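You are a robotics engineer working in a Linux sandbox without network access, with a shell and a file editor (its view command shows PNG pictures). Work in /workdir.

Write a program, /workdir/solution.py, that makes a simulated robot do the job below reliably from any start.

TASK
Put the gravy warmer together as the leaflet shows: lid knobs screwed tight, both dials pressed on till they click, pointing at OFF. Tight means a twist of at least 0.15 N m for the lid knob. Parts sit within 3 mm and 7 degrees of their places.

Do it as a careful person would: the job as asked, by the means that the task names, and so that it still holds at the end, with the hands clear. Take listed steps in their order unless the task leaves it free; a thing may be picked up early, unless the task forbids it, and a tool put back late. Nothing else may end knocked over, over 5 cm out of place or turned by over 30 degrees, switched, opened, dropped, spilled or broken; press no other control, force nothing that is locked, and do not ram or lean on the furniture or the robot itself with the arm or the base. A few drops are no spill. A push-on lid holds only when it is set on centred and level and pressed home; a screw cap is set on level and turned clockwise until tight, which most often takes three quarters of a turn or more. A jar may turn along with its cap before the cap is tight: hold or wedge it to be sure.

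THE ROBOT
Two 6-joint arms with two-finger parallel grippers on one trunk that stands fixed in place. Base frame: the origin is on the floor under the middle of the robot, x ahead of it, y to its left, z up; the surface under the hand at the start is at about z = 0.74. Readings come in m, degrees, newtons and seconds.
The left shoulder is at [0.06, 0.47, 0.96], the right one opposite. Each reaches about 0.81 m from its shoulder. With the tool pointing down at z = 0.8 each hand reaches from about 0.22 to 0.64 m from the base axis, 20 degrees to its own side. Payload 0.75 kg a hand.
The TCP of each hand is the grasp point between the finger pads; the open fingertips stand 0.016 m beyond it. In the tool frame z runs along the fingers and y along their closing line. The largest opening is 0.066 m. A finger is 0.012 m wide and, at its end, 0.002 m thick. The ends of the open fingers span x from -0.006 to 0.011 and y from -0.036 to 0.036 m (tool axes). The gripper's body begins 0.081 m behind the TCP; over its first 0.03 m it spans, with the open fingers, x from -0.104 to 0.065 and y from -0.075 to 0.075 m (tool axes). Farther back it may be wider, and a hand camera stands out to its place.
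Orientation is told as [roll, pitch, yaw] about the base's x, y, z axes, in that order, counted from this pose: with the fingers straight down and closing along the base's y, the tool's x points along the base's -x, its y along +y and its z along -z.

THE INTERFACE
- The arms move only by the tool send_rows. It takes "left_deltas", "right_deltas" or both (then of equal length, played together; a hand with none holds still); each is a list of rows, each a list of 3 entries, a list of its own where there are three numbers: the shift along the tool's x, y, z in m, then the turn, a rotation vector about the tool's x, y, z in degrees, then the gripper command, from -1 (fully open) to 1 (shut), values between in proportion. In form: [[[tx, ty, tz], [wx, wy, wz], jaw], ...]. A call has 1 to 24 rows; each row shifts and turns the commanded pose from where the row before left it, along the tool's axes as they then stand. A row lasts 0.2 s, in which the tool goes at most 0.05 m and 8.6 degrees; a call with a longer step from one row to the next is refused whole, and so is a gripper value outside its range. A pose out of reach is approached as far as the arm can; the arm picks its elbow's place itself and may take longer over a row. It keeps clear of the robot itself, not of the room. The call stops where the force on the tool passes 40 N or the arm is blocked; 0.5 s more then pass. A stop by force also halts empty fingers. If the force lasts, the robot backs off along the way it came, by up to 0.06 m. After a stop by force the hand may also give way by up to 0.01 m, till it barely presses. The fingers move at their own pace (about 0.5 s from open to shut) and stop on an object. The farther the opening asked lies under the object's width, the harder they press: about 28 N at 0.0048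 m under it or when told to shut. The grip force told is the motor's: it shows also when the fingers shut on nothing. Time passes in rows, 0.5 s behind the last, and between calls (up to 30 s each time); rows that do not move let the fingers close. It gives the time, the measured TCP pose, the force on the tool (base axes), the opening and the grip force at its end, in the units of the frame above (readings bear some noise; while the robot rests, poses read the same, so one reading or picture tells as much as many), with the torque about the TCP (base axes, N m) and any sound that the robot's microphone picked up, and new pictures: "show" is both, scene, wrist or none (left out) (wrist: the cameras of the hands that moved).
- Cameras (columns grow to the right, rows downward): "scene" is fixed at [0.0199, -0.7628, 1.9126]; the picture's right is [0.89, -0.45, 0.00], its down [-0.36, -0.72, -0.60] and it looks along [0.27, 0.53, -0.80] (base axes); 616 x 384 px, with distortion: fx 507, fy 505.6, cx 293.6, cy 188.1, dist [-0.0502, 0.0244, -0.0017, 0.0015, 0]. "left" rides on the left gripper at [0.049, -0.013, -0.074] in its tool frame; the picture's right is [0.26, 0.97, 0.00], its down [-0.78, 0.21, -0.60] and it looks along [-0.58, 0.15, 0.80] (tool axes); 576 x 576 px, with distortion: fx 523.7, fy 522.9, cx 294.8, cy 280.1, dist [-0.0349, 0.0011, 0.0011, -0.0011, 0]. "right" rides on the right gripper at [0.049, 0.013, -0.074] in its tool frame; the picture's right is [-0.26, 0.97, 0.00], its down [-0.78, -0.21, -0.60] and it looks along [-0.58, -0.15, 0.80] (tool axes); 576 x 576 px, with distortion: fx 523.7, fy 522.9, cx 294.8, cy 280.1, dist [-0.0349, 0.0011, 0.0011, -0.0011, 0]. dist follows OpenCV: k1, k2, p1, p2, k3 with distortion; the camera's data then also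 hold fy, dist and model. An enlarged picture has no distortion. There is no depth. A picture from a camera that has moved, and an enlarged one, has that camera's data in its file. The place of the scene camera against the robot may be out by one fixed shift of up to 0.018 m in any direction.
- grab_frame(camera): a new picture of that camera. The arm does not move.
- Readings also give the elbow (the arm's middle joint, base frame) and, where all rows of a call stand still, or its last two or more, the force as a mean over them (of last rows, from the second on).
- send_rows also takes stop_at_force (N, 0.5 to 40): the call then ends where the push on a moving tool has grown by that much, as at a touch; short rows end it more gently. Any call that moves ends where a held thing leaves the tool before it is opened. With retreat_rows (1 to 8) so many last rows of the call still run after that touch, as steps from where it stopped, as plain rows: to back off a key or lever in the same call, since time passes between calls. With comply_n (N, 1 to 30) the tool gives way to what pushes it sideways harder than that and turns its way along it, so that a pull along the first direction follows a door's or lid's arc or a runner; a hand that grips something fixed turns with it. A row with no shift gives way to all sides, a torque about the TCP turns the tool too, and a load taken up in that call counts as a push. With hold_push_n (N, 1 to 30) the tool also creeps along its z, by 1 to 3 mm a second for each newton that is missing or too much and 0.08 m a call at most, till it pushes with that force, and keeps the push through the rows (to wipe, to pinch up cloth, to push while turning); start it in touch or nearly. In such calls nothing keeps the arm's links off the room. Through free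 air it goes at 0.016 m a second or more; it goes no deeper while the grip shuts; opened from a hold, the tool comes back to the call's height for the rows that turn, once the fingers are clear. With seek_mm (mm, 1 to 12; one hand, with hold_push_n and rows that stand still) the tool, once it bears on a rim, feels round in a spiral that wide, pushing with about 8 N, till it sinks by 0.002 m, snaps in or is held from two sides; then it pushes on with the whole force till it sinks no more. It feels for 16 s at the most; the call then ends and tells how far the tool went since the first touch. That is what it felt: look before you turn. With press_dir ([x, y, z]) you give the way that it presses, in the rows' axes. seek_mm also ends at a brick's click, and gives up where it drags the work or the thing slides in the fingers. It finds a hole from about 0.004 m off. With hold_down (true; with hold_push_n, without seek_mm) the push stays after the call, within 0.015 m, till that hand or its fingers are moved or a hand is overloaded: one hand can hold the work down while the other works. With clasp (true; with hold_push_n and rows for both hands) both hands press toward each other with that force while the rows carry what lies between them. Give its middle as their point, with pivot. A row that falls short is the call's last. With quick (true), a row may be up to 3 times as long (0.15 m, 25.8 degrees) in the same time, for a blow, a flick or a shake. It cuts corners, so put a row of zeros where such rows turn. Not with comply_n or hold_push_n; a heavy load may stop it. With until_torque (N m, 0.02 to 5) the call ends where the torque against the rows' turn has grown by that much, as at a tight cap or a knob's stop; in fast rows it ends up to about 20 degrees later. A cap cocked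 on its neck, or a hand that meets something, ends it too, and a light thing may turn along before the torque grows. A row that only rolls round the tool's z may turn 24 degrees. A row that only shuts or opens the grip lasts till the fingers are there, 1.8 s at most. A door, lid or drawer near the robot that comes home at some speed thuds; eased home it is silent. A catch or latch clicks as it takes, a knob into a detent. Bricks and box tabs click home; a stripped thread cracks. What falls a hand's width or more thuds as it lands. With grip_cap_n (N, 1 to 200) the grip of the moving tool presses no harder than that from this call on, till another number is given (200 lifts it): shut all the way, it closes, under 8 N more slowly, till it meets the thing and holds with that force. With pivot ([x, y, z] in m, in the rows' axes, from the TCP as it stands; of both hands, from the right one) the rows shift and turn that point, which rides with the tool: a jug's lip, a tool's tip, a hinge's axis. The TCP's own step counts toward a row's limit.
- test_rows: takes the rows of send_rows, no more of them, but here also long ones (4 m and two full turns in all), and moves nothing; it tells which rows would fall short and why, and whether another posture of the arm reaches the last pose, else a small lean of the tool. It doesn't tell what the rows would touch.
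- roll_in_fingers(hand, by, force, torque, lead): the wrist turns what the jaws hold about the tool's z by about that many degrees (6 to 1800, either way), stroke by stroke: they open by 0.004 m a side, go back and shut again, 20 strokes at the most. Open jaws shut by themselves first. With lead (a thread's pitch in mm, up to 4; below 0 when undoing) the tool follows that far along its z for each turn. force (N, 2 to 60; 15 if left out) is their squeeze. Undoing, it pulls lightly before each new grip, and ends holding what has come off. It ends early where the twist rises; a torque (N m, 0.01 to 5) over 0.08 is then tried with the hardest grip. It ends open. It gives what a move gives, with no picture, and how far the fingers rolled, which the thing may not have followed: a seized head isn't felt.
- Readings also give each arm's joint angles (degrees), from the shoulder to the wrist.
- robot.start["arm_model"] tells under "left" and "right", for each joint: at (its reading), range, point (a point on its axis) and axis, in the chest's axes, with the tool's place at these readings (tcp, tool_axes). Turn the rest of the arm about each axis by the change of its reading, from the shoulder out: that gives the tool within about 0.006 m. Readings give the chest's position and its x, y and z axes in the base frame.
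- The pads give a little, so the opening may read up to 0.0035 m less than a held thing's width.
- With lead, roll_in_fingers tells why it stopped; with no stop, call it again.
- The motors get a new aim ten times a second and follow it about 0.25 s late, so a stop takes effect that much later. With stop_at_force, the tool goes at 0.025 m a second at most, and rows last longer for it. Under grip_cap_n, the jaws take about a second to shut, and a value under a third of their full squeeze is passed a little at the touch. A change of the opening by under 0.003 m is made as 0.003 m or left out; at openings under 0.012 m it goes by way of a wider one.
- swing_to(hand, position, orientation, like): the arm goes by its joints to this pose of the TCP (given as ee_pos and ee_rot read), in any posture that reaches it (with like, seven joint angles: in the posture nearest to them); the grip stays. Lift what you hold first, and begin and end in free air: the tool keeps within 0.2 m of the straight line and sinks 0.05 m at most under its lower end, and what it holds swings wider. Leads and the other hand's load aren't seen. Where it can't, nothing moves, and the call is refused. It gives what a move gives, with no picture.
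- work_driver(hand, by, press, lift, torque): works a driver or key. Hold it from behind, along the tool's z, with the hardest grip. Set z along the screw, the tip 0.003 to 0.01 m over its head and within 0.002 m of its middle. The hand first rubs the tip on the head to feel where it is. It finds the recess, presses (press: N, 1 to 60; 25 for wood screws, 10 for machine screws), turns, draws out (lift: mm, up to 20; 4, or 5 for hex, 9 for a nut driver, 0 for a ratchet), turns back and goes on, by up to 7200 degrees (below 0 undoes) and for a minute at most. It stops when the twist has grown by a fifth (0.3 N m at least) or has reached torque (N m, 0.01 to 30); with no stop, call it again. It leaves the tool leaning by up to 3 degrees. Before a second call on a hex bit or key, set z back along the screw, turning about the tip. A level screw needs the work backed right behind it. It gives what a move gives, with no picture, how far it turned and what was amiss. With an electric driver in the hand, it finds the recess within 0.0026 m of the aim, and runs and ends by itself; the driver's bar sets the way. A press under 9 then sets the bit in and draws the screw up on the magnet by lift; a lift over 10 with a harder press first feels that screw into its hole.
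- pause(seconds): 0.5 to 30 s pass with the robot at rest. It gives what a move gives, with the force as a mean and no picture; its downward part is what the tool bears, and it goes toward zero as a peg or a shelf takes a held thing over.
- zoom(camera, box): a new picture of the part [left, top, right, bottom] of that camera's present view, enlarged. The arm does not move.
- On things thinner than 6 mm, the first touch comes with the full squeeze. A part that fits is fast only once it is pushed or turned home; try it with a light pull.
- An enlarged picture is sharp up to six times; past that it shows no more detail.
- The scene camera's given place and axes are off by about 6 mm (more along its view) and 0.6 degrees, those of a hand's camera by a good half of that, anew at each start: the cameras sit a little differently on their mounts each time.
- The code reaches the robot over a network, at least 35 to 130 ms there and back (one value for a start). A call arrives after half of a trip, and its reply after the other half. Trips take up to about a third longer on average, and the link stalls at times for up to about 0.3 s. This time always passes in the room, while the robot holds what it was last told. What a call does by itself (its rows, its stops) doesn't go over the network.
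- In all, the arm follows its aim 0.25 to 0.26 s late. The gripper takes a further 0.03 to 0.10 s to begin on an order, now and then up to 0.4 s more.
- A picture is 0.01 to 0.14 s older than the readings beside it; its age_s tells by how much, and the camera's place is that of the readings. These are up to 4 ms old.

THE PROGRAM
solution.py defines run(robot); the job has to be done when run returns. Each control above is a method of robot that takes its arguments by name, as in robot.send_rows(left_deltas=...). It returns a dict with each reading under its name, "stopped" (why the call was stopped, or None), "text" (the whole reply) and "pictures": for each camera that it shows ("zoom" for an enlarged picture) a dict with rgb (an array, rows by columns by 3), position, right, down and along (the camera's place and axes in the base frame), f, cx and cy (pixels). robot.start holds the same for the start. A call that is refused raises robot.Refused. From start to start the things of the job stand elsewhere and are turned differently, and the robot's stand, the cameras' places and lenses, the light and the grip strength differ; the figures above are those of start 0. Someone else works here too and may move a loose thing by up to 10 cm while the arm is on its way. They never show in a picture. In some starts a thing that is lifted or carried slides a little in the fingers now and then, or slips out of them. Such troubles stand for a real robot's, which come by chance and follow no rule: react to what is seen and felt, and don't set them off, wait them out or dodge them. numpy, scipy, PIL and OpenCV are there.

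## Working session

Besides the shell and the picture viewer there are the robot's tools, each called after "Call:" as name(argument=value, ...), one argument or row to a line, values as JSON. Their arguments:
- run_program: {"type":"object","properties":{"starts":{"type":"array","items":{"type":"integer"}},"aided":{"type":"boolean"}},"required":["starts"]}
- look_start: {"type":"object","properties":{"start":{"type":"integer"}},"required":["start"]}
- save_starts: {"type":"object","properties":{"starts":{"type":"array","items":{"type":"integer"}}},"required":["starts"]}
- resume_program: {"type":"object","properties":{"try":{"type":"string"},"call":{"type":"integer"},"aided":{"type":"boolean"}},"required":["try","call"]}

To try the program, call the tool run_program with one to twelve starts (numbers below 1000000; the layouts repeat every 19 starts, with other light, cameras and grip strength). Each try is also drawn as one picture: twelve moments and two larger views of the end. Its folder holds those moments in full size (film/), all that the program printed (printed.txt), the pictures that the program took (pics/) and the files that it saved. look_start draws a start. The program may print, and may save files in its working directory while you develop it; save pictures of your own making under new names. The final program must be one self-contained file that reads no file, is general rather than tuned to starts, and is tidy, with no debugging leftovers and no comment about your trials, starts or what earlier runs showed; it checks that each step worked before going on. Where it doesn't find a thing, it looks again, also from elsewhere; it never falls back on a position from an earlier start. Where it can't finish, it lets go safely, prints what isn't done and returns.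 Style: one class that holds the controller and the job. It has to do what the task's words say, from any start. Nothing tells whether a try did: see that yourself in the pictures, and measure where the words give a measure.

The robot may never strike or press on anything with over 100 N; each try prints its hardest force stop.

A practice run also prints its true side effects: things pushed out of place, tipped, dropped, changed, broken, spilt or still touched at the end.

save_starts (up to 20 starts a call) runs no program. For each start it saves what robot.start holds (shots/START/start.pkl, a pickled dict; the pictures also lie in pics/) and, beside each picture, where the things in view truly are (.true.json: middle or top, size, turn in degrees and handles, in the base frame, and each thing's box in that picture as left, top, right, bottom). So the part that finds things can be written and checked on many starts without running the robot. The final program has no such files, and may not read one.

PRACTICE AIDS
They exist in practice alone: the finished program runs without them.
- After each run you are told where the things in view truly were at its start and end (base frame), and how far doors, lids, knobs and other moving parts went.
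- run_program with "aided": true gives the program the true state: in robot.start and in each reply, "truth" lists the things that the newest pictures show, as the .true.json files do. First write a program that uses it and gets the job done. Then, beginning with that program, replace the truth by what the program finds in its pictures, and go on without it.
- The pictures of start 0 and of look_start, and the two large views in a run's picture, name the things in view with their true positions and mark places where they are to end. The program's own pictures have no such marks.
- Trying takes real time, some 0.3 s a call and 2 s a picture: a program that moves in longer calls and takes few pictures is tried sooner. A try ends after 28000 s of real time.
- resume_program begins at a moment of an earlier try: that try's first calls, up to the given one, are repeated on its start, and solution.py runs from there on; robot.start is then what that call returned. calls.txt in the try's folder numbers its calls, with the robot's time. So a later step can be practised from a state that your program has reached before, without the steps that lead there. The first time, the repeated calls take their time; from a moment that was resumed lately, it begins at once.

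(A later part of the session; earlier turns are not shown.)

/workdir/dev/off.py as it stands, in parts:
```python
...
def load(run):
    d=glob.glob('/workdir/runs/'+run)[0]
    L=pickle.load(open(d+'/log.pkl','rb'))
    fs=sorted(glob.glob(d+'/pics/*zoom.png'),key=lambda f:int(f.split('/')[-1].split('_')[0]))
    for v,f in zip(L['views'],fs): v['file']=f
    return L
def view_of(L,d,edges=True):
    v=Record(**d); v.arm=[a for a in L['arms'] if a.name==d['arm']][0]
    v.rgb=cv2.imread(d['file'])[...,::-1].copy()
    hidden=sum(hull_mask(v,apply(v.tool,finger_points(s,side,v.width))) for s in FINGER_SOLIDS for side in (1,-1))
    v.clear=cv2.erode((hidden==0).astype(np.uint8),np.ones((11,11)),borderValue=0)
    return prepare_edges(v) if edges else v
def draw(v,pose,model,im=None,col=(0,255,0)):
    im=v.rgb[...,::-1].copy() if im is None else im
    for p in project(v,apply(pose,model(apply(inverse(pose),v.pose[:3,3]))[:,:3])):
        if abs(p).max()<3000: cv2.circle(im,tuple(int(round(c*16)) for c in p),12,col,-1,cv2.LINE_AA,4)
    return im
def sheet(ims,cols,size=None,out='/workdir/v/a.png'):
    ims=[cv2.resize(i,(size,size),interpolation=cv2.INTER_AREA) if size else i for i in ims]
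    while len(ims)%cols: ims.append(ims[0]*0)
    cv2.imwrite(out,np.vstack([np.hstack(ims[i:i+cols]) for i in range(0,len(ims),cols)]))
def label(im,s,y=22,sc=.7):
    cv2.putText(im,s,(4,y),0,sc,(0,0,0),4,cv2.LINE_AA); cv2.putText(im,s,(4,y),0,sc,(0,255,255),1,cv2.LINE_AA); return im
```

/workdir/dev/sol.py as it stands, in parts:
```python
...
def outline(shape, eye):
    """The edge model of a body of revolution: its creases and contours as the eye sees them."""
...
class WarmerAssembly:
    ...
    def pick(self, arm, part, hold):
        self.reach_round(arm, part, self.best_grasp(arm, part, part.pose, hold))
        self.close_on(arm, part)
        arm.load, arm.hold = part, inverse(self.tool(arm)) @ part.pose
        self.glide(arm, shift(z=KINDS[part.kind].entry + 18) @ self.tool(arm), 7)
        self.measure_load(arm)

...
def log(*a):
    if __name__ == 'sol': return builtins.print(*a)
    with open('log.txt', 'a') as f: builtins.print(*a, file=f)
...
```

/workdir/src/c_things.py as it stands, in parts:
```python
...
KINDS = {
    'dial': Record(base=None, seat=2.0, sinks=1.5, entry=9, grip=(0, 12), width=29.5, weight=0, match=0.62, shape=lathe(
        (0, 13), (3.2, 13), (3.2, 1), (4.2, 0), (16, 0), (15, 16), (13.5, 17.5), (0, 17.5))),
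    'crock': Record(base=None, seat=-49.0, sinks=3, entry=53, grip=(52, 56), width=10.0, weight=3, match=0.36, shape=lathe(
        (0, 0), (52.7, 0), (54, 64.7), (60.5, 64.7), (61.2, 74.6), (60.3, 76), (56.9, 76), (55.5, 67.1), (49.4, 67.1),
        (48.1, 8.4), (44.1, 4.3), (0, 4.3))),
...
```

Call:
run_program(
  starts=[95,96,97,98,99,100,101,102,103,104,105,106],
  aided=true,
)

```text
start 95: the simulator could not run this start; take another

start 96: the simulator could not run this start; take another

start 97: the program ran to its end; ended at 798 s after 421 calls; force stops 9, the hardest at 40 N; side effects: warm crock cream is still touched; picture: runs/016_start97/film.png
truly, at the start (base frame, m): gravy warmer middle [0.524, 0.02, 0.786], turned -172.0 degrees; red crock middle [0.607, 0.287, 0.79], turned -95.0 degrees; crock lid middle [0.409, 0.315, 0.772], turned 159.0 degrees; knob collar middle [0.594, 0.417, 0.757], turned -23.0 degrees; cream crock middle [0.699, -0.342, 0.787], turned 98.0 degrees; crock lid middle [0.446, -0.301, 0.772], turned 174.0 degrees; knob collar middle [0.595, -0.248, 0.757], turned 30.0 degrees; lid knob middle [0.542, 0.409, 0.765], turned -95.0 degrees; heat dial middle [0.448, 0.458, 0.756], turned 135.0 degrees; lid knob middle [0.571, -0.387, 0.765], turned -15.0 degrees; heat dial middle [0.478, -0.444, 0.755], turned -78.0 degrees; left crock board middle [0.535, 0.331, 0.746], turned -95.0 degrees; right crock board middle [0.523, -0.32, 0.746], turned -87.0 degrees
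truly, at the end (base frame, m): gravy warmer middle [0.508, 0.035, 0.786], turned -170.0 degrees; red crock middle [0.587, 0.025, 0.808], turned -142.0 degrees; crock lid middle [0.409, 0.315, 0.772], turned 159.0 degrees; knob collar middle [0.594, 0.417, 0.757], turned -23.0 degrees; cream crock middle [0.332, -0.453, 0.977], turned -179.0 degrees; crock lid middle [0.446, -0.301, 0.772], turned 174.0 degrees; knob collar middle [0.595, -0.248, 0.757], turned 30.0 degrees; heat dial middle [0.571, 0.117, 0.831], turned -171.0 degrees; lid knob middle [0.571, -0.387, 0.765], turned -15.0 degrees; heat dial middle [0.423, 0.091, 0.831], turned -171.0 degrees; blue napkin middle [0.546, -0.59, 0.759], its own corners [[0.582, -0.485, 0.741], [0.636, -0.597, 0.741], [0.457, -0.671, 0.742], [0.53, -0.6, 0.784]], 24% lying open; right crock board middle [0.523, -0.32, 0.746], turned -87.0 degrees; left crock board middle [0.535, 0.331, 0.746], turned -95.0 degrees
crock on the red side: the left arm was stopped: stopped in row 6 (left hand): the force on the tool passed it
crock on the red side: the left arm was stopped: stopped in row 8 (left hand): the force on the tool passed it
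crock on the red side: the left arm was stopped: stopped in row 5 (left hand): the force on the tool passed it
crock on the red side: the left arm was stopped: stopped in row 7 (left hand): the force on the tool passed it
crock on the red side: the left arm was stopped: stopped in row 6 (left hand): the force on the tool passed it
crock on the cream side: the crock does not show in the fingers
crock on the cream side: the right arm was stopped: stopped in row 6 (right hand): the force on the tool passe
crock on the cream side: the right arm was stopped: stopped in row 5 (right hand): the force on the tool passe
crock on the cream side: the right arm was stopped: stopped in row 7 (right hand): the force on the tool passe
crock on the cream side: the right arm was stopped: stopped in row 5 (right hand): the force on the tool passe
crock on the cream side: the crock does not show in the fingers
crock on the cream side: the crock does not show in the fingers
Stopped: the crock on the cream side could not be fitted.
While drawing back: the crock does not show in the fingers.
Not done: the crock on the cream side is not in its place.
Not done: the lid on the red side is not in its pla

start 98: the simulator could not run this start; take another

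start 99: the program ran to its end; ended at 582 s after 299 calls; force stops 0; side effects: warm crock red is still touched; picture: runs/016_start99/film.png
truly, at the start (base frame, m): gravy warmer middle [0.409, 0.07, 0.786], turned -113.0 degrees; red crock middle [0.505, 0.337, 0.79], turned -90.0 degrees; crock lid middle [0.352, 0.337, 0.772], turned -90.0 degrees; knob collar middle [0.523, 0.455, 0.757], turned -30.0 degrees; cream crock middle [0.505, -0.197, 0.79], turned -90.0 degrees; crock lid middle [0.352, -0.197, 0.772], turned -90.0 degrees; knob collar middle [0.548, -0.291, 0.757], turned -159.0 degrees; lid knob middle [0.415, 0.467, 0.765], turned -26.0 degrees; heat dial middle [0.291, 0.511, 0.755], turned 11.0 degrees; lid knob middle [0.504, -0.391, 0.753], turned -136.0 degrees; heat dial middle [0.38, -0.329, 0.761], turned -102.0 degrees; left crock board middle [0.43, 0.375, 0.746], turned -90.0 degrees; right crock board middle [0.43, -0.235, 0.746], turned -90.0 degrees
truly, at the end (base frame, m): gravy warmer middle [0.409, 0.07, 0.786], turned -113.0 degrees; red crock middle [0.324, 0.431, 1.002], turned -90.0 degrees; crock lid middle [0.352, 0.337, 0.772], turned -90.0 degrees; knob collar middle [0.523, 0.455, 0.757], turned -30.0 degrees; cream crock middle [0.505, -0.197, 0.79], turned -90.0 degrees; crock lid middle [0.352, -0.197, 0.772], turned -90.0 degrees; lid knob middle [0.415, 0.467, 0.765], turned -26.0 degrees; heat dial middle [0.375, 0.167, 0.831], turned -113.0 degrees; lid knob middle [0.504, -0.391, 0.753], turned -136.0 degrees; heat dial middle [0.315, 0.029, 0.831], turned -113.0 degrees; blue napkin middle [0.446, -0.54, 0.759], its own corners [[0.482, -0.435, 0.741], [0.536, -0.547, 0.741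], [0.357, -0.621, 0.742], [0.43, -0.55, 0.784]], 24% lying open; left crock board middle [0.43, 0.375, 0.746], turned -90.0 degrees; right crock board middle [0.43, -0.235, 0.746], turned -90.0 degrees
crock on the red side: the crock does not show in the fingers
crock on the red side: the crock does not show in the fingers
crock on the red side: the crock does not show in the fingers
crock on the red side: the crock does not show in the fingers
crock on the red side: the crock does not show in the fingers
crock on the red side: the crock does not show in the fingers
crock on the red side: the crock does not show in the fingers
Stopped: the crock on the red side could not be fitted.
While drawing back: the crock does not show in the fingers.
Not done: the crock on the red side is not in its place.
Not done: the crock on the cream side is not in its p

start 100: the program ran to its end; ended at 2037 s after 1161 calls; force stops 1, the hardest at 40 N; side effects: warm knob cream is still touched; picture: runs/016_start100/film.png
truly, at the start (base frame, m): gravy warmer middle [0.495, 0.035, 0.786], turned -93.0 degrees; red crock middle [0.596, 0.3, 0.79], turned -89.0 degrees; crock lid middle [0.443, 0.297, 0.772], turned -89.0 degrees; knob collar middle [0.608, 0.398, 0.757], turned 27.0 degrees; cream crock middle [0.577, -0.217, 0.79], turned -91.0 degrees; crock lid middle [0.378, -0.257, 0.772], turned 25.0 degrees; knob collar middle [0.467, -0.162, 0.757], turned -96.0 degrees; lid knob middle [0.55, 0.411, 0.765], turned 45.0 degrees; heat dial middle [0.408, 0.419, 0.761], turned -41.0 degrees; lid knob middle [0.569, -0.433, 0.753], turned 12.0 degrees; heat dial middle [0.392, -0.373, 0.756], turned 60.0 degrees; right crock board middle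 [0.502, -0.254, 0.746], turned -91.0 degrees; left crock board middle [0.521, 0.337, 0.746], turned -89.0 degrees
truly, at the end (base frame, m): gravy warmer middle [0.495, 0.035, 0.786], turned -93.0 degrees; red crock middle [0.523, 0.108, 0.808], turned -102.0 degrees; crock lid middle [0.523, 0.11, 0.858], turned -91.0 degrees; knob collar middle [0.523, 0.109, 0.865], turned -17.0 degrees; cream crock middle [0.518, -0.041, 0.808], turned 130.0 degrees; crock lid middle [0.301, -0.472, 1.053], turned -88.0 degrees; knob collar middle [0.307, -0.472, 1.053], turned 95.0 degrees; lid knob middle [0.55, 0.411, 0.765], turned 45.0 degrees; heat dial middle [0.429, 0.113, 0.831], turned -92.0 degrees; lid knob middle [0.325, -0.47, 1.054], turned -85.0 degrees; blue napkin middle [0.546, -0.59, 0.759], its own corners [[0.582, -0.485, 0.741], [0.636, -0.597, 0.741], [0.457, -0.671, 0.742], [0.53, -0.6, 0.784]], 24% lying open; left crock board middle [0.521, 0.337, 0.746], turned -89.0 degrees; right crock board middle [0.504, -0.25, 0.746], turned -92.0 degrees
lid on the cream side: the lid does not go down
lid on the cream side: the lid does not sit right
knob on the cream side: the knob does not get tight
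knob on the cream side: the seat of the knob is not where it was
knob on the cream side: the knob does not go down
knob on the cream side: the right arm was stopped: stopped in row 9 (right hand): the force on the tool passed
knob on the cream side: the right arm cannot get at the knob
knob on the cream side: the right arm cannot get at the knob
knob on the cream side: the right arm cannot get at the knob
Stopped: the knob on the cream side could not be fitted.
While drawing back: the right arm cannot get at the knob.
Not done: the crock on the cream side is not in its place.
Not done: the knob on the red side is not in its pl

start 101: the program ran to its end; ended at 2047 s after 1144 calls; force stops 0; side effects: none; picture: runs/016_start101/film.png
truly, at the start (base frame, m): gravy warmer middle [0.523, -0.066, 0.786], turned 13.0 degrees; red crock middle [0.599, 0.243, 0.79], turned -94.0 degrees; crock lid middle [0.446, 0.175, 0.772], turned 19.0 degrees; knob collar middle [0.62, 0.344, 0.757], turned 61.0 degrees; cream crock middle [0.605, -0.297, 0.79], turned -90.0 degrees; crock lid middle [0.452, -0.297, 0.772], turned -90.0 degrees; knob collar middle [0.729, -0.356, 0.745], turned -165.0 degrees; lid knob middle [0.558, 0.362, 0.765], turned 173.0 degrees; heat dial middle [0.424, 0.3, 0.761], turned -77.0 degrees; lid knob middle [0.62, -0.477, 0.753], turned -159.0 degrees; heat dial middle [0.426, -0.438, 0.761], turned -52.0 degrees; right crock board middle [0.53, -0.335, 0.746], turned -90.0 degrees; blue napkin middle [0.546, -0.64, 0.759], its own corners [[0.582, -0.535, 0.741], [0.636, -0.647, 0.741], [0.457, -0.721, 0.742], [0.53, -0.65, 0.784]], 24% lying open
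truly, at the end (base frame, m): gravy warmer middle [0.523, -0.066, 0.786], turned 13.0 degrees; red crock middle [0.444, -0.059, 0.808], turned -174.0 degrees; crock lid middle [0.447, -0.059, 0.858], turned -49.0 degrees; knob collar middle [0.447, -0.058, 0.865], turned -100.0 degrees; cream crock middle [0.591, -0.024, 0.808], turned -145.0 degrees; crock lid middle [0.592, -0.023, 0.858], turned 61.0 degrees; knob collar middle [0.591, -0.023, 0.865], turned 52.0 degrees; lid knob middle [0.447, -0.059, 0.883], turned 68.0 degrees; heat dial middle [0.465, -0.151, 0.831], turned 13.0 degrees; lid knob middle [0.592, -0.023, 0.883], turned 108.0 degrees; heat dial middle [0.611, -0.118, 0.831], turned 12.0 degrees; right crock board middle [0.53, -0.335, 0.746], turned -90.0 degrees; blue napkin middle [0.546, -0.64, 0.759], its own corners [[0.582, -0.535, 0.741], [0.636, -0.647, 0.741], [0.457, -0.721, 0.742], [0.53, -0.65, 0.784]], 24% lying open; left crock board middle [0.526, 0.286, 0.746], turned -94.0 degrees
knob on the cream side: the fingers missed the knob
knob on the cream side: the fingers missed the knob
knob on the cream side: the fingers missed the knob
The gravy warmer is put together.

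start 102: the program ran to its end; ended at 529 s after 267 calls; force stops 9, the hardest at 40 N; side effects: warm crock cream is still touched; picture: runs/016_start102/film.png
truly, at the start (base frame, m): gravy warmer middle [0.463, 0.108, 0.786], turned -13.0 degrees; red crock middle [0.555, 0.387, 0.79], turned -90.0 degrees; crock lid middle [0.398, 0.425, 0.772], turned 95.0 degrees; knob collar middle [0.555, 0.503, 0.757], turned -90.0 degrees; cream crock middle [0.62, -0.202, 0.786], turned 170.0 degrees; crock lid middle [0.354, -0.141, 0.772], turned -48.0 degrees; knob collar middle [0.617, -0.311, 0.745], turned -49.0 degrees; lid knob middle [0.504, 0.529, 0.765], turned -35.0 degrees; heat dial middle [0.393, 0.548, 0.755], turned 82.0 degrees; lid knob middle [0.419, -0.259, 0.765], turned -151.0 degrees; heat dial middle [0.307, -0.256, 0.761], turned -112.0 degrees; right crock board middle [0.445, -0.175, 0.746], turned -92.0 degrees; left crock board middle [0.48, 0.425, 0.746], turned -90.0 degrees
truly, at the end (base frame, m): gravy warmer middle [0.463, 0.107, 0.786], turned -13.0 degrees; red crock middle [0.555, 0.387, 0.79], turned -90.0 degrees; crock lid middle [0.398, 0.425, 0.772], turned 95.0 degrees; knob collar middle [0.555, 0.503, 0.757], turned -90.0 degrees; cream crock middle [0.349, 0.063, 0.884], turned 166.0 degrees; crock lid middle [0.354, -0.141, 0.772], turned -48.0 degrees; knob collar middle [0.617, -0.311, 0.745], turned -49.0 degrees; lid knob middle [0.504, 0.529, 0.765], turned -35.0 degrees; heat dial middle [0.521, 0.022, 0.831], turned -14.0 degrees; heat dial middle [0.374, 0.056, 0.831], turned -13.0 degrees; right crock board middle [0.445, -0.175, 0.746], turned -92.0 degrees; left crock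 board middle [0.48, 0.425, 0.746], turned -90.0 degrees
crock on the cream side: the right arm was stopped: stopped in row 8 (right hand): the force on the tool passe
crock on the cream side: the right arm was stopped: stopped in row 11 (right hand): the force on the tool pass
crock on the cream side: the right arm was stopped: stopped in row 5 (right hand): the force on the tool passe
crock on the cream side: the right arm was stopped: stopped in row 5 (right hand): the force on the tool passe
crock on the cream side: the right arm was stopped: stopped in row 5 (right hand): the force on the tool passe
crock on the cream side: the right arm was stopped: stopped in row 5 (right hand): the force on the tool passe
crock on the cream side: the right arm was stopped: stopped in row 6 (right hand): the force on the tool passe
Stopped: the crock on the cream side could not be fitted.
While drawing back: the right arm was stopped: stopped in row 6 (right hand): the force on the tool passed its
While drawing back: the right arm was stopped: stopped in row 7 (right hand): the force on the tool passed its
Not done: the crock on the red side is not in its place.
Not done: the crock on the cream side is not in its p

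start 103: the program ran to its end; ended at 340 s after 137 calls; force stops 0; side effects: none; picture: runs/016_start103/film.png
truly, at the start (base frame, m): gravy warmer middle [0.543, -0.051, 0.786], turned -89.0 degrees; red crock middle [0.546, 0.238, 0.79], turned -82.0 degrees; crock lid middle [0.335, 0.192, 0.772], turned -56.0 degrees; knob collar middle [0.53, 0.353, 0.757], turned -82.0 degrees; cream crock middle [0.555, -0.297, 0.79], turned -90.0 degrees; crock lid middle [0.402, -0.297, 0.772], turned -90.0 degrees; knob collar middle [0.416, -0.516, 0.745], turned 107.0 degrees; lid knob middle [0.456, 0.343, 0.765], turned -82.0 degrees; heat dial middle [0.282, 0.353, 0.755], turned -92.0 degrees; lid knob middle [0.522, -0.503, 0.753], turned -128.0 degrees; heat dial middle [0.467, -0.425, 0.761], turned -76.0 degrees; right crock board middle [0.48, -0.335, 0.746], turned -90.0 degrees; left crock board middle [0.466, 0.266, 0.746], turned -82.0 degrees
truly, at the end (base frame, m): gravy warmer middle [0.543, -0.051, 0.786], turned -89.0 degrees; red crock middle [0.546, 0.238, 0.79], turned -82.0 degrees; crock lid middle [0.335, 0.192, 0.772], turned -56.0 degrees; knob collar middle [0.53, 0.353, 0.757], turned -82.0 degrees; cream crock middle [0.555, -0.297, 0.79], turned -90.0 degrees; crock lid middle [0.402, -0.297, 0.772], turned -90.0 degrees; knob collar middle [0.416, -0.516, 0.745], turned 107.0 degrees; heat dial middle [0.282, 0.353, 0.755], turned -92.0 degrees; lid knob middle [0.522, -0.503, 0.753], turned -128.0 degrees; heat dial middle [0.467, -0.425, 0.761], turned -76.0 degrees; right crock board middle [0.48, -0.335, 0.746], turned -90.0 degrees; blue napkin middle [0.496, -0.64, 0.759], its own corners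 [[0.532, -0.534, 0.741], [0.586, -0.647, 0.741], [0.408, -0.721, 0.742], [0.48, -0.65, 0.784]], 24% lying open; left crock board middle [0.466, 0.266, 0.746], turned -82.0 degrees
dial on the red side: the left arm cannot get at the dial
dial on the red side: the left arm cannot get at the dial
dial on the red side: the left arm cannot get at the dial
dial on the red side: the left arm cannot get at the dial
dial on the red side: the left arm cannot get at the dial
dial on the red side: the left arm cannot get at the dial
dial on the red side: the left arm cannot get at the dial
Stopped: the dial on the red side could not be fitted.
Not done: the dial on the red side is not in its place.
Not done: the dial on the cream side is not in its pla

start 104: the program ran to its end; ended at 2055 s after 1102 calls; force stops 0; side effects: none; picture: runs/016_start104/film.png
truly, at the start (base frame, m): gravy warmer middle [0.446, 0.126, 0.786], turned 169.0 degrees; red crock middle [0.535, 0.357, 0.79], turned -165.0 degrees; crock lid middle [0.345, 0.367, 0.772], turned -138.0 degrees; knob collar middle [0.542, 0.522, 0.757], turned -82.0 degrees; cream crock middle [0.554, -0.145, 0.79], turned -97.0 degrees; crock lid middle [0.376, -0.139, 0.772], turned 7.0 degrees; knob collar middle [0.371, -0.333, 0.745], turned -15.0 degrees; lid knob middle [0.498, 0.515, 0.765], turned 2.0 degrees; heat dial middle [0.396, 0.481, 0.761], turned -52.0 degrees; lid knob middle [0.551, -0.306, 0.753], turned -154.0 degrees; heat dial middle [0.386, -0.241, 0.761], turned -27.0 degrees; right crock board middle [0.475, -0.173, 0.746], turned -97.0 degrees
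truly, at the end (base frame, m): gravy warmer middle [0.446, 0.127, 0.786], turned 169.0 degrees; red crock middle [0.514, 0.09, 0.808], turned 97.0 degrees; crock lid middle [0.515, 0.09, 0.858], turned -5.0 degrees; knob collar middle [0.516, 0.09, 0.865], turned -99.0 degrees; cream crock middle [0.369, 0.118, 0.808], turned -127.0 degrees; crock lid middle [0.369, 0.12, 0.858], turned -77.0 degrees; knob collar middle [0.37, 0.12, 0.865], turned -61.0 degrees; lid knob middle [0.515, 0.09, 0.883], turned -1.0 degrees; heat dial middle [0.533, 0.181, 0.831], turned 168.0 degrees; lid knob middle [0.369, 0.12, 0.883], turned -166.0 degrees; heat dial middle [0.386, 0.21, 0.831], turned 169.0 degrees; blue napkin middle [0.496, -0.49, 0.759], its own corners [[0.532, -0.385, 0.741], [0.586, -0.497, 0.741], [0.407, -0.571, 0.742], [0.48, -0.5, 0.784]], 24% lying open; left crock board middle [0.478, 0.435, 0.746], turned -82.0 degrees; right crock board middle [0.475, -0.173, 0.746], turned -97.0 degrees
knob on the red side: the fingers missed the knob
knob on the red side: the left arm was stopped: out of reach
The gravy warmer is put together.

start 105: the simulator could not run this start; take another

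start 106: the simulator could not run this start; take another
```

```bash
cd /workdir; ls runs | grep 016; du -sh runs; df -h . | tail -1; cat > dev/show.py <<'E'
from off import *
def show(run,pick):
    L=load(run); ims=[]
    for d in L['views']:
        if pick(d):
            v=view_of(L,d,False); im=v.rgb[...,::-1].copy()
            im[cv2.morphologyEx(v.clear,cv2.MORPH_GRADIENT,np.ones((2,2)))>0]=(255,0,255)
            for name,pose,m,h,prior in d['fits']:
                if PRIOR: draw(v,prior,lambda e:outline(KINDS[name].shape,e),im,(255,128,0))
                draw(v,pose,lambda e:outline(KINDS[name].shape,e),im)
            ims.append(label(im[::-1,::-1].copy(),'%d %s %s'%(d['n'],d['tag'].split('/')[-1],' '.join('%.2f'%f[2] for f in d['fits'])),30,1.1))
    return ims
PRIOR='P' in __import__('os').environ
if __name__=='__main__':
    ims=[]
    for r,e in zip(sys.argv[3::2],sys.argv[4::2]):
        r=sorted(glob.glob('/workdir/runs/*_start'+r))[-1].split('/')[-1] if r.isdigit() else r
        ims+=show(r,lambda d:eval(e,dict(n=d['n'],tag=d['tag'],d=d,k=d['fits'][0][0] if d['fits'] else '')))
    sheet(ims[:60],int(sys.argv[1]),int(sys.argv[2]))
E
cat > dev/lg <<'E'
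#!/bin/bash
# lg start from to
f=$(ls -d /workdir/runs/*_start$1 | tail -1)/log.txt
awk -v a=${2:-0} -v b=${3:-99999} '{ if ($1 ~ /^[0-9]+$/) n=$1; if (n>=a && n<=b) print }' $f | sed -E 's/\[ +/[/g; s/ +\]/]/g; s/([^0-9 ]|\.[0-9]) +/\1 /g' | cut -c1-${4:-170}
E
chmod +x dev/lg; dev/lg 99 0 300 | grep -v "learn True"
```

```text
016_start100
016_start101
016_start102
016_start103
016_start104
016_start105
016_start106
016_start95
016_start96
016_start97
016_start98
016_start99
1.4G	runs
/dev/vda        252G  2.9G   79G   4% /
0 > survey t=0
10  > find_warmer t=16
12   learn False 0.00/0 [0. 0. 0. 0.]
23  > notice left t=39
25   identify [344. 332.4 780.] ('lid', '0.84', array([354.9, 332.7, 753.2]), 0)
26  > notice left t=42
28   identify [541.2 332.4 780.] ('crock', '0.70', array([510.5, 334.2, 750.8]), 0)
29   identify [703.6 286. 780.] None
30   identify [425. 470. 757.] ('knob', '0.93', array([419.8, 464.7, 750.5]), 0)
31  > notice left t=47
33   identify [541.2 344. 780.] ('crock', '0.71', array([510. , 335.7, 752.]), 0)
34   identify [715.2 274.4 780.] None
35   identify [530. 452. 757.] ('collar', '0.90', array([527.7, 453.5, 752.2]), 0)
36  > notice left t=53
38  > notice left t=55
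40   identify [296. 512. 757.] ('dial', '0.72', array([299.3, 502.4, 756.5]), 90)
47  > find_warmer t=70
60  > notice right t=135
62   identify [344. -201.2 780.] ('lid', '0.80', array([354.7, -197.3, 752.]), 0)
63   identify [494.8 -189.6 780.] ('crock', '0.65', array([509.4, -196.1, 751.1]), 0)
64   identify [551. -292. 757.] ('collar', '0.80', array([551.4, -290.4, 750.8]), 0)
65   identify [386. -328. 757.] ('dial', '0.90', array([383.8, -328.6, 750.6]), 0)
66  > notice right t=155
68   identify [657.2 -62. 780.] None
69   identify [509. -391. 757.] ('knob', '0.86', array([508.8, -390.5, 737.8]), 0)
70  > notice right t=165
72  > notice right t=169
74   identify [483.2 -514.4 780.] None
75  > notice right t=177
77   identify [402. -560.8 780.] None
77 route dial 0 cost 2.8 left lean 55 direct 0.8s
77 route dial 1 cost 0.4 right lean 5 direct 1.7s
77 route dial 0 cost 2.7 left lean 55 direct 0.5s
77 route dial 1 cost 1.7 right lean 40 direct 0.4s
77 > install dial0 t=177
77  route dial 0 cost 2.8 left lean 55 direct 0.4s
77  > inspect left t=177
80  > examine left dial0 t=198
82   m dial 0.87/190  d [-1.9 0.5 -1.2] tilt 89.8 [297.4 502.9 755.4] off 155.0 False T [-4.7 -0.5 -0.4] 90 11.0
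82  > pick left dial0 t=202
86   m dial 0.88/170  d [-2.8 2. -0.9] tilt 89.8 [294.6 504.9 754.5] off -124.6 True T [-1.9 -2.5 0.5] 90 11.0
88   m dial 0.84/166  d [-0. 0. -0.4] tilt 89.7 [294.6 504.9 754.1] off -124.7 True T [-1.9 -2.5 0.9] 90 11.0
90   settle 2 [1.3 0.4 1.3] [-0.8 -0.3 0.8]
92   closed 29.4
94   m dial 0.89/122  d [-1.3 -0.5 0.2] tilt 89.9 [292.9 504. 782.5] off -125.1 True T [-1.2 -1.6 0.5] 90 11.0
94  > place left t=222
98   m dial 0.79/121  d [0.1 0. 0.] tilt 0.1 w [-75.3 -69.5 52.] off -12.3 True T [-3.7 -0.6 0.] 0 -102.0
99   glide [0.8 0. 0.8] F [0.5 -2.5 3.8]
100   base [-0.3 1.2 0.6] 0.95/82
101   glide [0.1 -0.1 0.7] F [1. -1.9 3.1]
102   m dial 0.89/121  d [-0. -0. -0.] tilt 0.1 w [-75.9 -71.7 17.2] off -10.1 True T [-3.9 0.1 -0.2] 0 -104.0
102   settle 0 [0. -0.1 1.7] [0. -0.1 1.7]
103   glide [0. 0.2 1.] F [0. -1.6 4.]
104   glide [-0.2 0.4 0.1] F [-2.1 3.5 3.4]
105   m dial 0.88/122  d [-0.2 -0. 0.] tilt 1.4 w [-76. -72.5 2.2] off -9.7 True T [-3.4 -0.4 -0.2] 1 -104.0
110  > inspect left dial0 t=252
113   m dial 0.90/195  d [0.7 -1.6 -0.9] tilt 0.2 w [-74.9 -71. 1.2] off -10.4 True T [-4.3 1.7 0.8] 0 -103.0
113  > point_at_off dial0 t=257
113   stance left lean -30 180.0 450.0
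117   m dial 0.94/191  d [-0.2 0.7 -0.8] tilt 0.3 w [-75.4 -71.5 0.4] off -10.2 True T [-4.1 1. 1.6] 0 -103.0
119   m dial 0.95/181  d [0.2 -0. 0.2] tilt 0.5 w [-75.4 -71.2 0.7] off -10.4 True T [-4.3 1.1 1.3] 0 -103.0
120   settle 1 [0. 1. 2.2] [0.1 0.3 -0.7]
122   m dial 0.94/182  d [-0.2 -0. -0.7] tilt 0.4 w [-75.3 -71.5 -0.] off -10.2 True T [-4. 1.1 2.] 0 -103.0
122   settle 0 [-0.3 0. 0.7] [-0.3 0. 0.7]
124   closed 30.2
125   orbit 320..309 push 0 twist 0.05 [0.1 0.7 1.2] F [6.4 -7.1 -3.7] w 30.2
128   m dial 0.93/180  d [0. 0. 0.5] tilt 0.3 w [-75.3 -71.5 0.5] off -0.2 True T [-4. 1.1 1.5] 0 -113.0
131  > inspect left dial0 t=286
134   m dial 0.90/195  d [0.4 -0.6 0.9] tilt 0.2 w [-75. -70.9 1.4] off -0.2 True T [-4.9 2.1 0.6] 0 -113.0
134  > press_home dial0 t=288
136   m dial 0.93/193  d [-0.7 1. 0.3] tilt 0.1 w [-75.6 -71.9 1.7] off -0.2 True T [-4.2 1.1 0.3] 0 -113.0
139   glide [-0.5 0.9 -0.2] F [2.3 -1.1 3.7]
140   glide [-0.9 1.2 -2.3] F [2.9 -1.4 2.3]
141   settle 1 [-0.9 1.2 -1.3] [0.4 -0.2 1.4]
142   glide [1.5 -1.3 0.7] F [-7.6 8. -0.6]
143   push 8 [-75.2 -70.2 18.6] F [-0.6 1.3 11.8]
   #144 HEARD snap
144   push 14 [-75.2 -70.2 17.6] F [1.5 -2.1 15.9]
147   glide [1.3 -0.6 2.1] F [-0.3 0.9 -6.4]
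148   glide [0.6 -0.6 2.3] F [0.3 0.4 -6.6]
150  > inspect left dial0 t=317
153   m dial 0.91/195  d [0.8 -1. -2.3] tilt 0.2 w [-75. -70.8 -0.6] off -0.2 True T [-5.1 2.1 0.6] 0 -113.0
153 > install dial1 t=319
153  route dial 1 cost 0.4 right lean 5 direct 1.0s
153  > inspect right t=319
156  > examine right dial1 t=330
158   m dial 0.87/195  d [-0.3 -1.8 1.1] tilt 0.1 [383.5 -330.4 751.7] off -10.9 True T [-3.5 1.4 0.6] 0 -102.0
158  > pick right dial1 t=335
162   m dial 0.93/193  d [-0.4 -1.2 0.6] tilt 0.1 [383.1 -331.6 752.3] off -11.2 True T [-3.1 2.6 -0.] 0 -102.0
164   m dial 0.83/191  d [0.8 0.1 0.3] tilt 0.2 [383.9 -331.4 752.6] off -10.9 True T [-3.9 2.5 -0.3] 0 -102.0
164   settle 0 [-0.5 0.6 -0.4] [-0.5 0.6 -0.4]
166   closed 29.6
168   m dial 0.85/144  d [-0.2 0.9 -0.1] tilt 0.1 [385.3 -330.1 779.3] off -11.2 True T [-3.3 2. -0.1] 0 -102.0
168  > place right t=350
171   m dial 0.84/144  d [0. -0. 0.] tilt 0.3 w [75.6 -69.5 48.5] off 0.1 True T [-5.9 3. 0.5] 0 -113.0
172   glide [0. -0.2 -2.4] F [2.6 3.3 4.6]
173   base [0.6 -1.2 0.2] 0.98/97
174   glide [0.9 -1.2 -2.8] F [2.3 3.7 3.5]
175   m dial 0.86/144  d [-0. 0. 0.] tilt 0.2 w [76.6 -68.7 13.4] off -0.1 True T [-5.2 2.4 0.6] 0 -113.0
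177   settle 2 [0.9 -1.2 -1.8] [0.6 0.4 -0.]
178   glide [-0.4 -0.1 -2.6] F [2.3 3.5 4.]
179   glide [0. 0.3 -0.5] F [10.9 21. -1.7]
180   m dial 0.90/143  d [-0. 0. 0.1] tilt 0.1 w [75.6 -70. 1.2] off -0.2 True T [-5.4 1.9 0.8] 0 -113.0
185  > inspect right dial1 t=377
188   m dial 0.88/195  d [-0.5 1.3 0.6] tilt 0.1 w [74.6 -71. 1.8] off 0.3 True T [-4.7 0.1 0.2] 0 -113.0
188  > press_home dial1 t=382
191   m dial 0.94/193  d [0.3 -1.4 -0.1] tilt 0.1 w [75.7 -70.2 1.7] off 0.0 True T [-5. 1.5 0.3] 0 -113.0
194   glide [-0.5 1.3 -1.8] F [2.1 -2.8 3.8]
195   glide [-1.4 0.3 -1.] F [1.1 -2.5 4.5]
196   settle 1 [-1.4 0.3 0.] [0.3 -0.2 -0.8]
197   glide [0.7 0.2 0.6] F [3.1 -5. 10.6]
198   push 8 [75.2 -69.6 18.7] F [-0.8 0.2 15.7]
199   push 14 [75.1 -69.7 18.7] F [4.6 -6.9 20.3]
   #200 HEARD snap
200   push 19 [74.8 -70.1 17.7] F [6.1 -9.9 28.1]
203   glide [1.1 -1.6 3.5] F [0.5 1.1 -7.]
204   glide [0.8 -0.6 3.4] F [-0.2 0.6 -5.9]
206  > inspect left dial1 t=418
209   m dial 0.93/195  d [-0.6 0.4 -2.4] tilt 0.1 w [75.6 -70.9 -0.7] off 0.3 True T [-4.6 1.7 0.7] 0 -113.0
209 route crock 0 cost 2.3 left lean 0 direct 1.0s
209 route crock 1 cost 2.3 right lean 0 direct 0.9s
209 > install crock0 t=420
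209  route crock 0 cost 2.3 left lean 0 direct 0.9s
209  > inspect left t=420
211  > examine left crock0 t=426
213   m crock 0.70/426  d [-0.6 1.4 0.6] tilt 0.2 [509.3 337.1 752.6] T [-4.3 -0. -0.6] 0 -90.0
213  > pick left crock0 t=430
217   m crock 0.75/134  d [-0.5 1.1 0.3] tilt 0.2 [508.8 338.2 752.9] T [-3.8 -1.1 -0.9] 0 -90.0
219   m crock 0.69/118  d [0.1 -0. 0.1] tilt 0.2 [508.9 338.1 753.] T [-3.8 -1. -1.] 0 -90.0
219   settle 0 [0.1 -0. -1.1] [0.1 -0. -1.1]
221   closed 8.7
223   m crock 0.80/50 FAIL d [0. 0. 0.] tilt 0.4 [509.7 339.2 826.1] T [-3.5 1.9 -5.1] 5 -91.0
224   m crock 0.82/50  d [0.3 2.7 -3.5] tilt 4.9 [509.9 345.1 822.7] T [-3.7 -0.8 -1.6] 5 -91.0
224  > place left t=448
228   m crock 0.82/50  d [0.1 0. -0.1] tilt 0.2 w [-76.4 21.2 42.2] T [-5.1 -0.1 -1.5] 0 -104.0
229   glide [-0.3 1.7 -1.5] F [1.5 -0.5 1.]
230   base [-0. -0. -0.] 0.30/10
231   glide [0. 1.8 -1.] F [3.1 -0.4 1.3]
232   m crock 0.86/50  d [-0.1 0.1 0.1] tilt 0.5 w [-77. 21.8 7.8] T [-4.9 -0.2 -1.1] 0 -104.0
235   settle 3 [-0.2 2.3 -0.2] [0.3 -0.5 0.7]
236   glide [-0.5 1.3 -2.5] F [-4.1 2.6 -2.]
237   glide [-0.3 1.6 -0.2] F [2.9 -0.6 0.9]
238   m crock 0.81/42 FAIL d [0. 0. 0.] tilt 0.1 w [-76.4 22.2 -49.7] T [-4.9 -0.8 -1.5] 0 -104.0
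239   m crock 0.81/42 FAIL d [0. 0. 0.] tilt 0.1 w [-76.4 22.2 -49.7] T [-4.9 -0.8 -1.5] 0 -104.0
!! crock on the red side: the crock does not show in the fingers
239  > recover t=472
239   > place left t=472
243    m crock 0.75/51 FAIL d [0. 0. 0.] tilt 0.3 [513.5 340.7 795.4] T [-4.7 -1.8 -1.4] 0 -81.0
244    m crock 0.78/50 FAIL d [0. 0. 0.] tilt 0.3 [513.5 340.7 795.4] T [-4.7 -1.8 -3.4] 0 -81.0
!! crock on the red side: the crock does not show in the fingers
244  > recover t=485
244   > place left t=485
246    m crock 0.71/51 FAIL d [0. 0. 0.] tilt 0.6 [511.1 341.2 793.5] T [-3.5 -1.1 -1.5] 1 -81.0
247    m crock 0.74/50 FAIL d [0. 0. 0.] tilt 0.6 [511.1 341.2 793.5] T [-3.5 -1.1 -1.5] 1 -81.0
!! crock on the red side: the crock does not show in the fingers
247  > recover t=493
247   > place left t=493
249    m crock 0.69/51 FAIL d [0. 0. 0.] tilt 0.1 [515.8 340.4 796.8] T [-3.8 -1.5 -1.8] 0 -80.0
250    m crock 0.71/51 FAIL d [0. 0. 0.] tilt 0.1 [515.8 340.4 796.8] T [-3.8 -1.5 -1.8] 0 -80.0
!! crock on the red side: the crock does not show in the fingers
250  > recover t=497
250   > place left t=497
252    m crock 0.82/50  d [-0.2 -0.1 -0.4] tilt 0.3 [514.8 340.4 796.] T [-3.8 -1.2 -1.] 0 -80.0
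253    glide [-0.6 1.7 -1.2] F [1.2 -0.4 0.5]
253    base [0. 0. 0.] 0.82/50
254    glide [-0.3 1.8 -0.4] F [2.7 0.7 1.1]
255    m crock 0.78/50 FAIL d [0. 0. 0.] tilt 0.2 [514.5 341.8 760.5] T [-3.6 -1.8 -1.5] 0 -80.0
256    m crock 0.80/50 FAIL d [0. 0. 0.] tilt 0.2 [514.5 341.8 760.5] T [-3.6 -1.8 -1.5] 0 -80.0
!! crock on the red side: the crock does not show in the fingers
256  > recover t=508
256   > place left t=508
260    m crock 0.78/50 FAIL d [0. 0. 0.] tilt 0.4 [513.8 340.7 795.2] T [-4. -1.9 -1.2] 1 -81.0
261    m crock 0.78/50 FAIL d [0. 0. 0.] tilt 0.4 [513.8 340.7 795.2] T [-4. -1.9 -1.2] 1 -81.0
!! crock on the red side: the crock does not show in the fingers
261  > recover t=516
261   > place left t=516
263    m crock 0.82/50  d [0.2 0.1 -0.1] tilt 0.3 [515.9 341.3 795.8] T [-4.1 -1.5 -0.8] 0 -80.0
264    glide [-1.3 0.9 -0.9] F [2.3 -0.5 1.4]
264    base [0. 0. 0.] 0.82/50
265    glide [0.1 1.8 -0.2] F [2.9 -0.1 2.]
266    m crock 0.84/50  d [0. 0.1 0.] tilt 0.1 [515.1 341.7 760.8] T [-4.1 -1.8 -0.8] 0 -81.0
271    settle 5 [0.1 1.7 0.8] [-0.1 0. 1.2]
272    glide [0.6 0.5 1.6] F [3.8 2.4 6.5]
273    glide [0.8 0.5 2.] F [3.8 1.8 9.]
274    m crock 0.82/51  d [0. 0.1 -0.4] tilt 0.2 [515.9 340.5 753.3] T [-4. -1.6 -0.3] 0 -80.0
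279  route crock 0 cost 2.3 left lean 0 direct 0.8s
279  > inspect left t=544
281  > examine left crock0 t=549
283   m crock 0.69/424  d [0.4 -1.5 -0.7] tilt 0.2 [516.5 339.2 752.6] T [-4.4 -0.1 -0.6] 0 -80.0
283  > pick left crock0 t=552
287   m crock 0.79/131  d [-0.6 1.4 -0.5] tilt 0.1 [515.8 340.5 752.1] T [-3.8 -1.5 -0.1] 0 -80.0
289   m crock 0.69/119  d [0.5 -0.4 1.] tilt 0.2 [516.4 340. 753.1] T [-4.3 -1. -1.1] 0 -80.0
290   settle 1 [-1.6 1.2 -1.5] [0.9 0.8 0.9]
292   closed 9.3
294   m crock 0.75/51 FAIL d [0. 0. 0.] tilt 0.3 [516.2 340.2 823.9] T [-4.1 -0.4 0.1] 0 -81.0
295   m crock 0.78/51 FAIL d [0. 0. 0.] tilt 0.3 [516.2 340.2 823.9] T [-4.1 -0.4 0.1] 0 -81.0
!! crock on the red side: the crock does not show in the fingers
!! Stopped: the crock on the red side could not be fitted.
295 > recover t=571
295  > place left t=571
297   m crock 0.69/52 FAIL d [0. 0. 0.] tilt 0.5 [513.8 340.8 795.7] T [-4.2 -0. -0.7] 1 -81.0
298   m crock 0.71/51 FAIL d [0. 0. 0.] tilt 0.5 [513.8 340.8 795.7] T [-4.2 -0. -0.7] 1 -81.0
!! While drawing back: the crock does not show in the fingers.
!! Not done: the crock on the red side is not in its place.
Not done: the crock on the cream side is not in its place.
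Not done: the lid on the red side is not in its place.
Not done: the lid on the cream side is not in its place.
Not done: the collar on the red side is not in its place.
Not done: the collar on the cream side is not in its place.
Not done: the knob on the red side is not in its place.
Not done: the knob on the cream side is not in its place.
END 299 582.1
```

```bash
cd /workdir/dev; for s in 95 96 98 105 106; do ls ../runs/016_start$s | tr '\n' ' '; tail -1 ../runs/016_start$s/log.txt; done; ./lg 97 | grep -n -m3 STOPPED; ./lg 102 | grep -m3 STOPPED;  ./lg 102 | grep -B22 -A6 -m1 STOPPED | cut -c1-140; python3 show.py 6 300 99 "217<=n<=238" 102 "k=='crock' and n>200"
```

```text
log.txt pics printed.txt solution.py 76   identify [ 529.6 -549.2  780. ] None
log.txt pics printed.txt solution.py 66   identify [ 738.4 -143.2  780. ] None
log.txt pics printed.txt solution.py 39  > notice left t=56
log.txt pics printed.txt solution.py 56  learn True 0.97/320 [0. 0. 0. 0.]
log.txt pics printed.txt solution.py 73   identify [ 564.4 -560.8  780. ] None
191:   #302 STOPPED stopped in row 6 (left hand): the force on the tool passed its limit at 40 N (the readings are from after the stop); the commanded pose is now the measure
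195:   #304 STOPPED stopped in row 8 (left hand): the force on the tool passed its limit at 40 N (the readings are from after the stop); the commanded pose is now the measure
199:   #306 STOPPED stopped in row 5 (left hand): the force on the tool passed its limit at 40 N (the readings are from after the stop); the commanded pose is now the measure
   #208 STOPPED stopped in row 8 (right hand): the force on the tool passed its limit at 40 N (the readings are from after the stop); the commanded pose is now the measur
   #210 STOPPED stopped in row 11 (right hand): the force on the tool passed its limit at 40 N (the readings are from after the stop); the commanded pose is now the measu
   #254 STOPPED stopped in row 5 (right hand): the force on the tool passed its limit at 40 N (the readings are from after the stop); the commanded pose is now the measur
176   push 14 [78.4 -72.9 20.4] F [-8.8 10.2 16.]
179   glide [0.4 -0.1 2.3] F [-0.6 1.5 -6.7]
180   glide [-0.5 -0.4 2.] F [13.9 -14. 0.8]
182  > inspect left dial1 t=354
184   learn True 1.00/147 [0.2 -0.5 -0. -0.]
185   m dial 0.90/195  d [0.1 -0.4 -1.7] tilt 0.2 w [75.6 -71.1 0.1] off 0.6 True T [-2.1 3.7 -0.] 0 -14.0
185 route crock 0 cost 2.2 left lean 0 direct 1.3s
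185 route crock 1 cost 13.9 right lean 0 ('via', array([398.9, 145.2, 773.1]), 0) 3.8s
185 > install crock1 t=355
185  route crock 1 cost 13.9 right lean 0 ('via', array([398.9, 145.2, 773.1]), 0) 3.7s
185  > inspect right t=355
188   learn True 0.92/286 [-0.3 -0.4 -0. -0.2]
188  > examine right crock1 t=375
190   m crock 0.59/413  d [1.5 -4.2 2.1] tilt 10.0 [612.2 -207.5 748.5] T [1.1 5.8 0.1] 10 170.0
190  > pick right crock1 t=380
194   m crock 0.65/147  d [-0.1 -2.4 0.9] tilt 9.8 [612.3 -210.1 749.4] T [1.3 8.3 -0.9] 10 170.0
196   m crock 0.71/136  d [-0.2 0. -0.8] tilt 9.8 [612. -210. 748.7] T [1.5 8.2 -0.1] 10 170.0
198   settle 2 [-1.2 0.1 -1.7] [-0.1 0.7 1.3]
200   closed 9.6
202   m crock 0.66/79  d [-0.4 -0. 0.1] tilt 10.2 [611.3 -210.2 815.6] T [1.9 8.1 -0.9] 10 171.0
202  > place right t=399
207   m crock 0.58/78  d [-1.9 -4.5 -7.4] tilt 11.6 w [-80.1 -2.1 10.9] T [-3.6 2.9 0.8] 12 161.0
   #208 STOPPED stopped in row 8 (right hand): the force on the tool passed its limit at 40 N (the readings are from after the stop); the co
!! crock on the cream side: the right arm was stopped: stopped in row 8 (right hand): the force on the tool passed its limit at 40 N (the re
209  > recover t=417
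209   > place right t=417
   #210 STOPPED stopped in row 11 (right hand): the force on the tool passed its limit at 40 N (the readings are from after the stop); the c
!! crock on the cream side: the right arm was stopped: stopped in row 11 (right hand): the force on the tool passed its limit at 40 N (the r
211  > recover t=422
```

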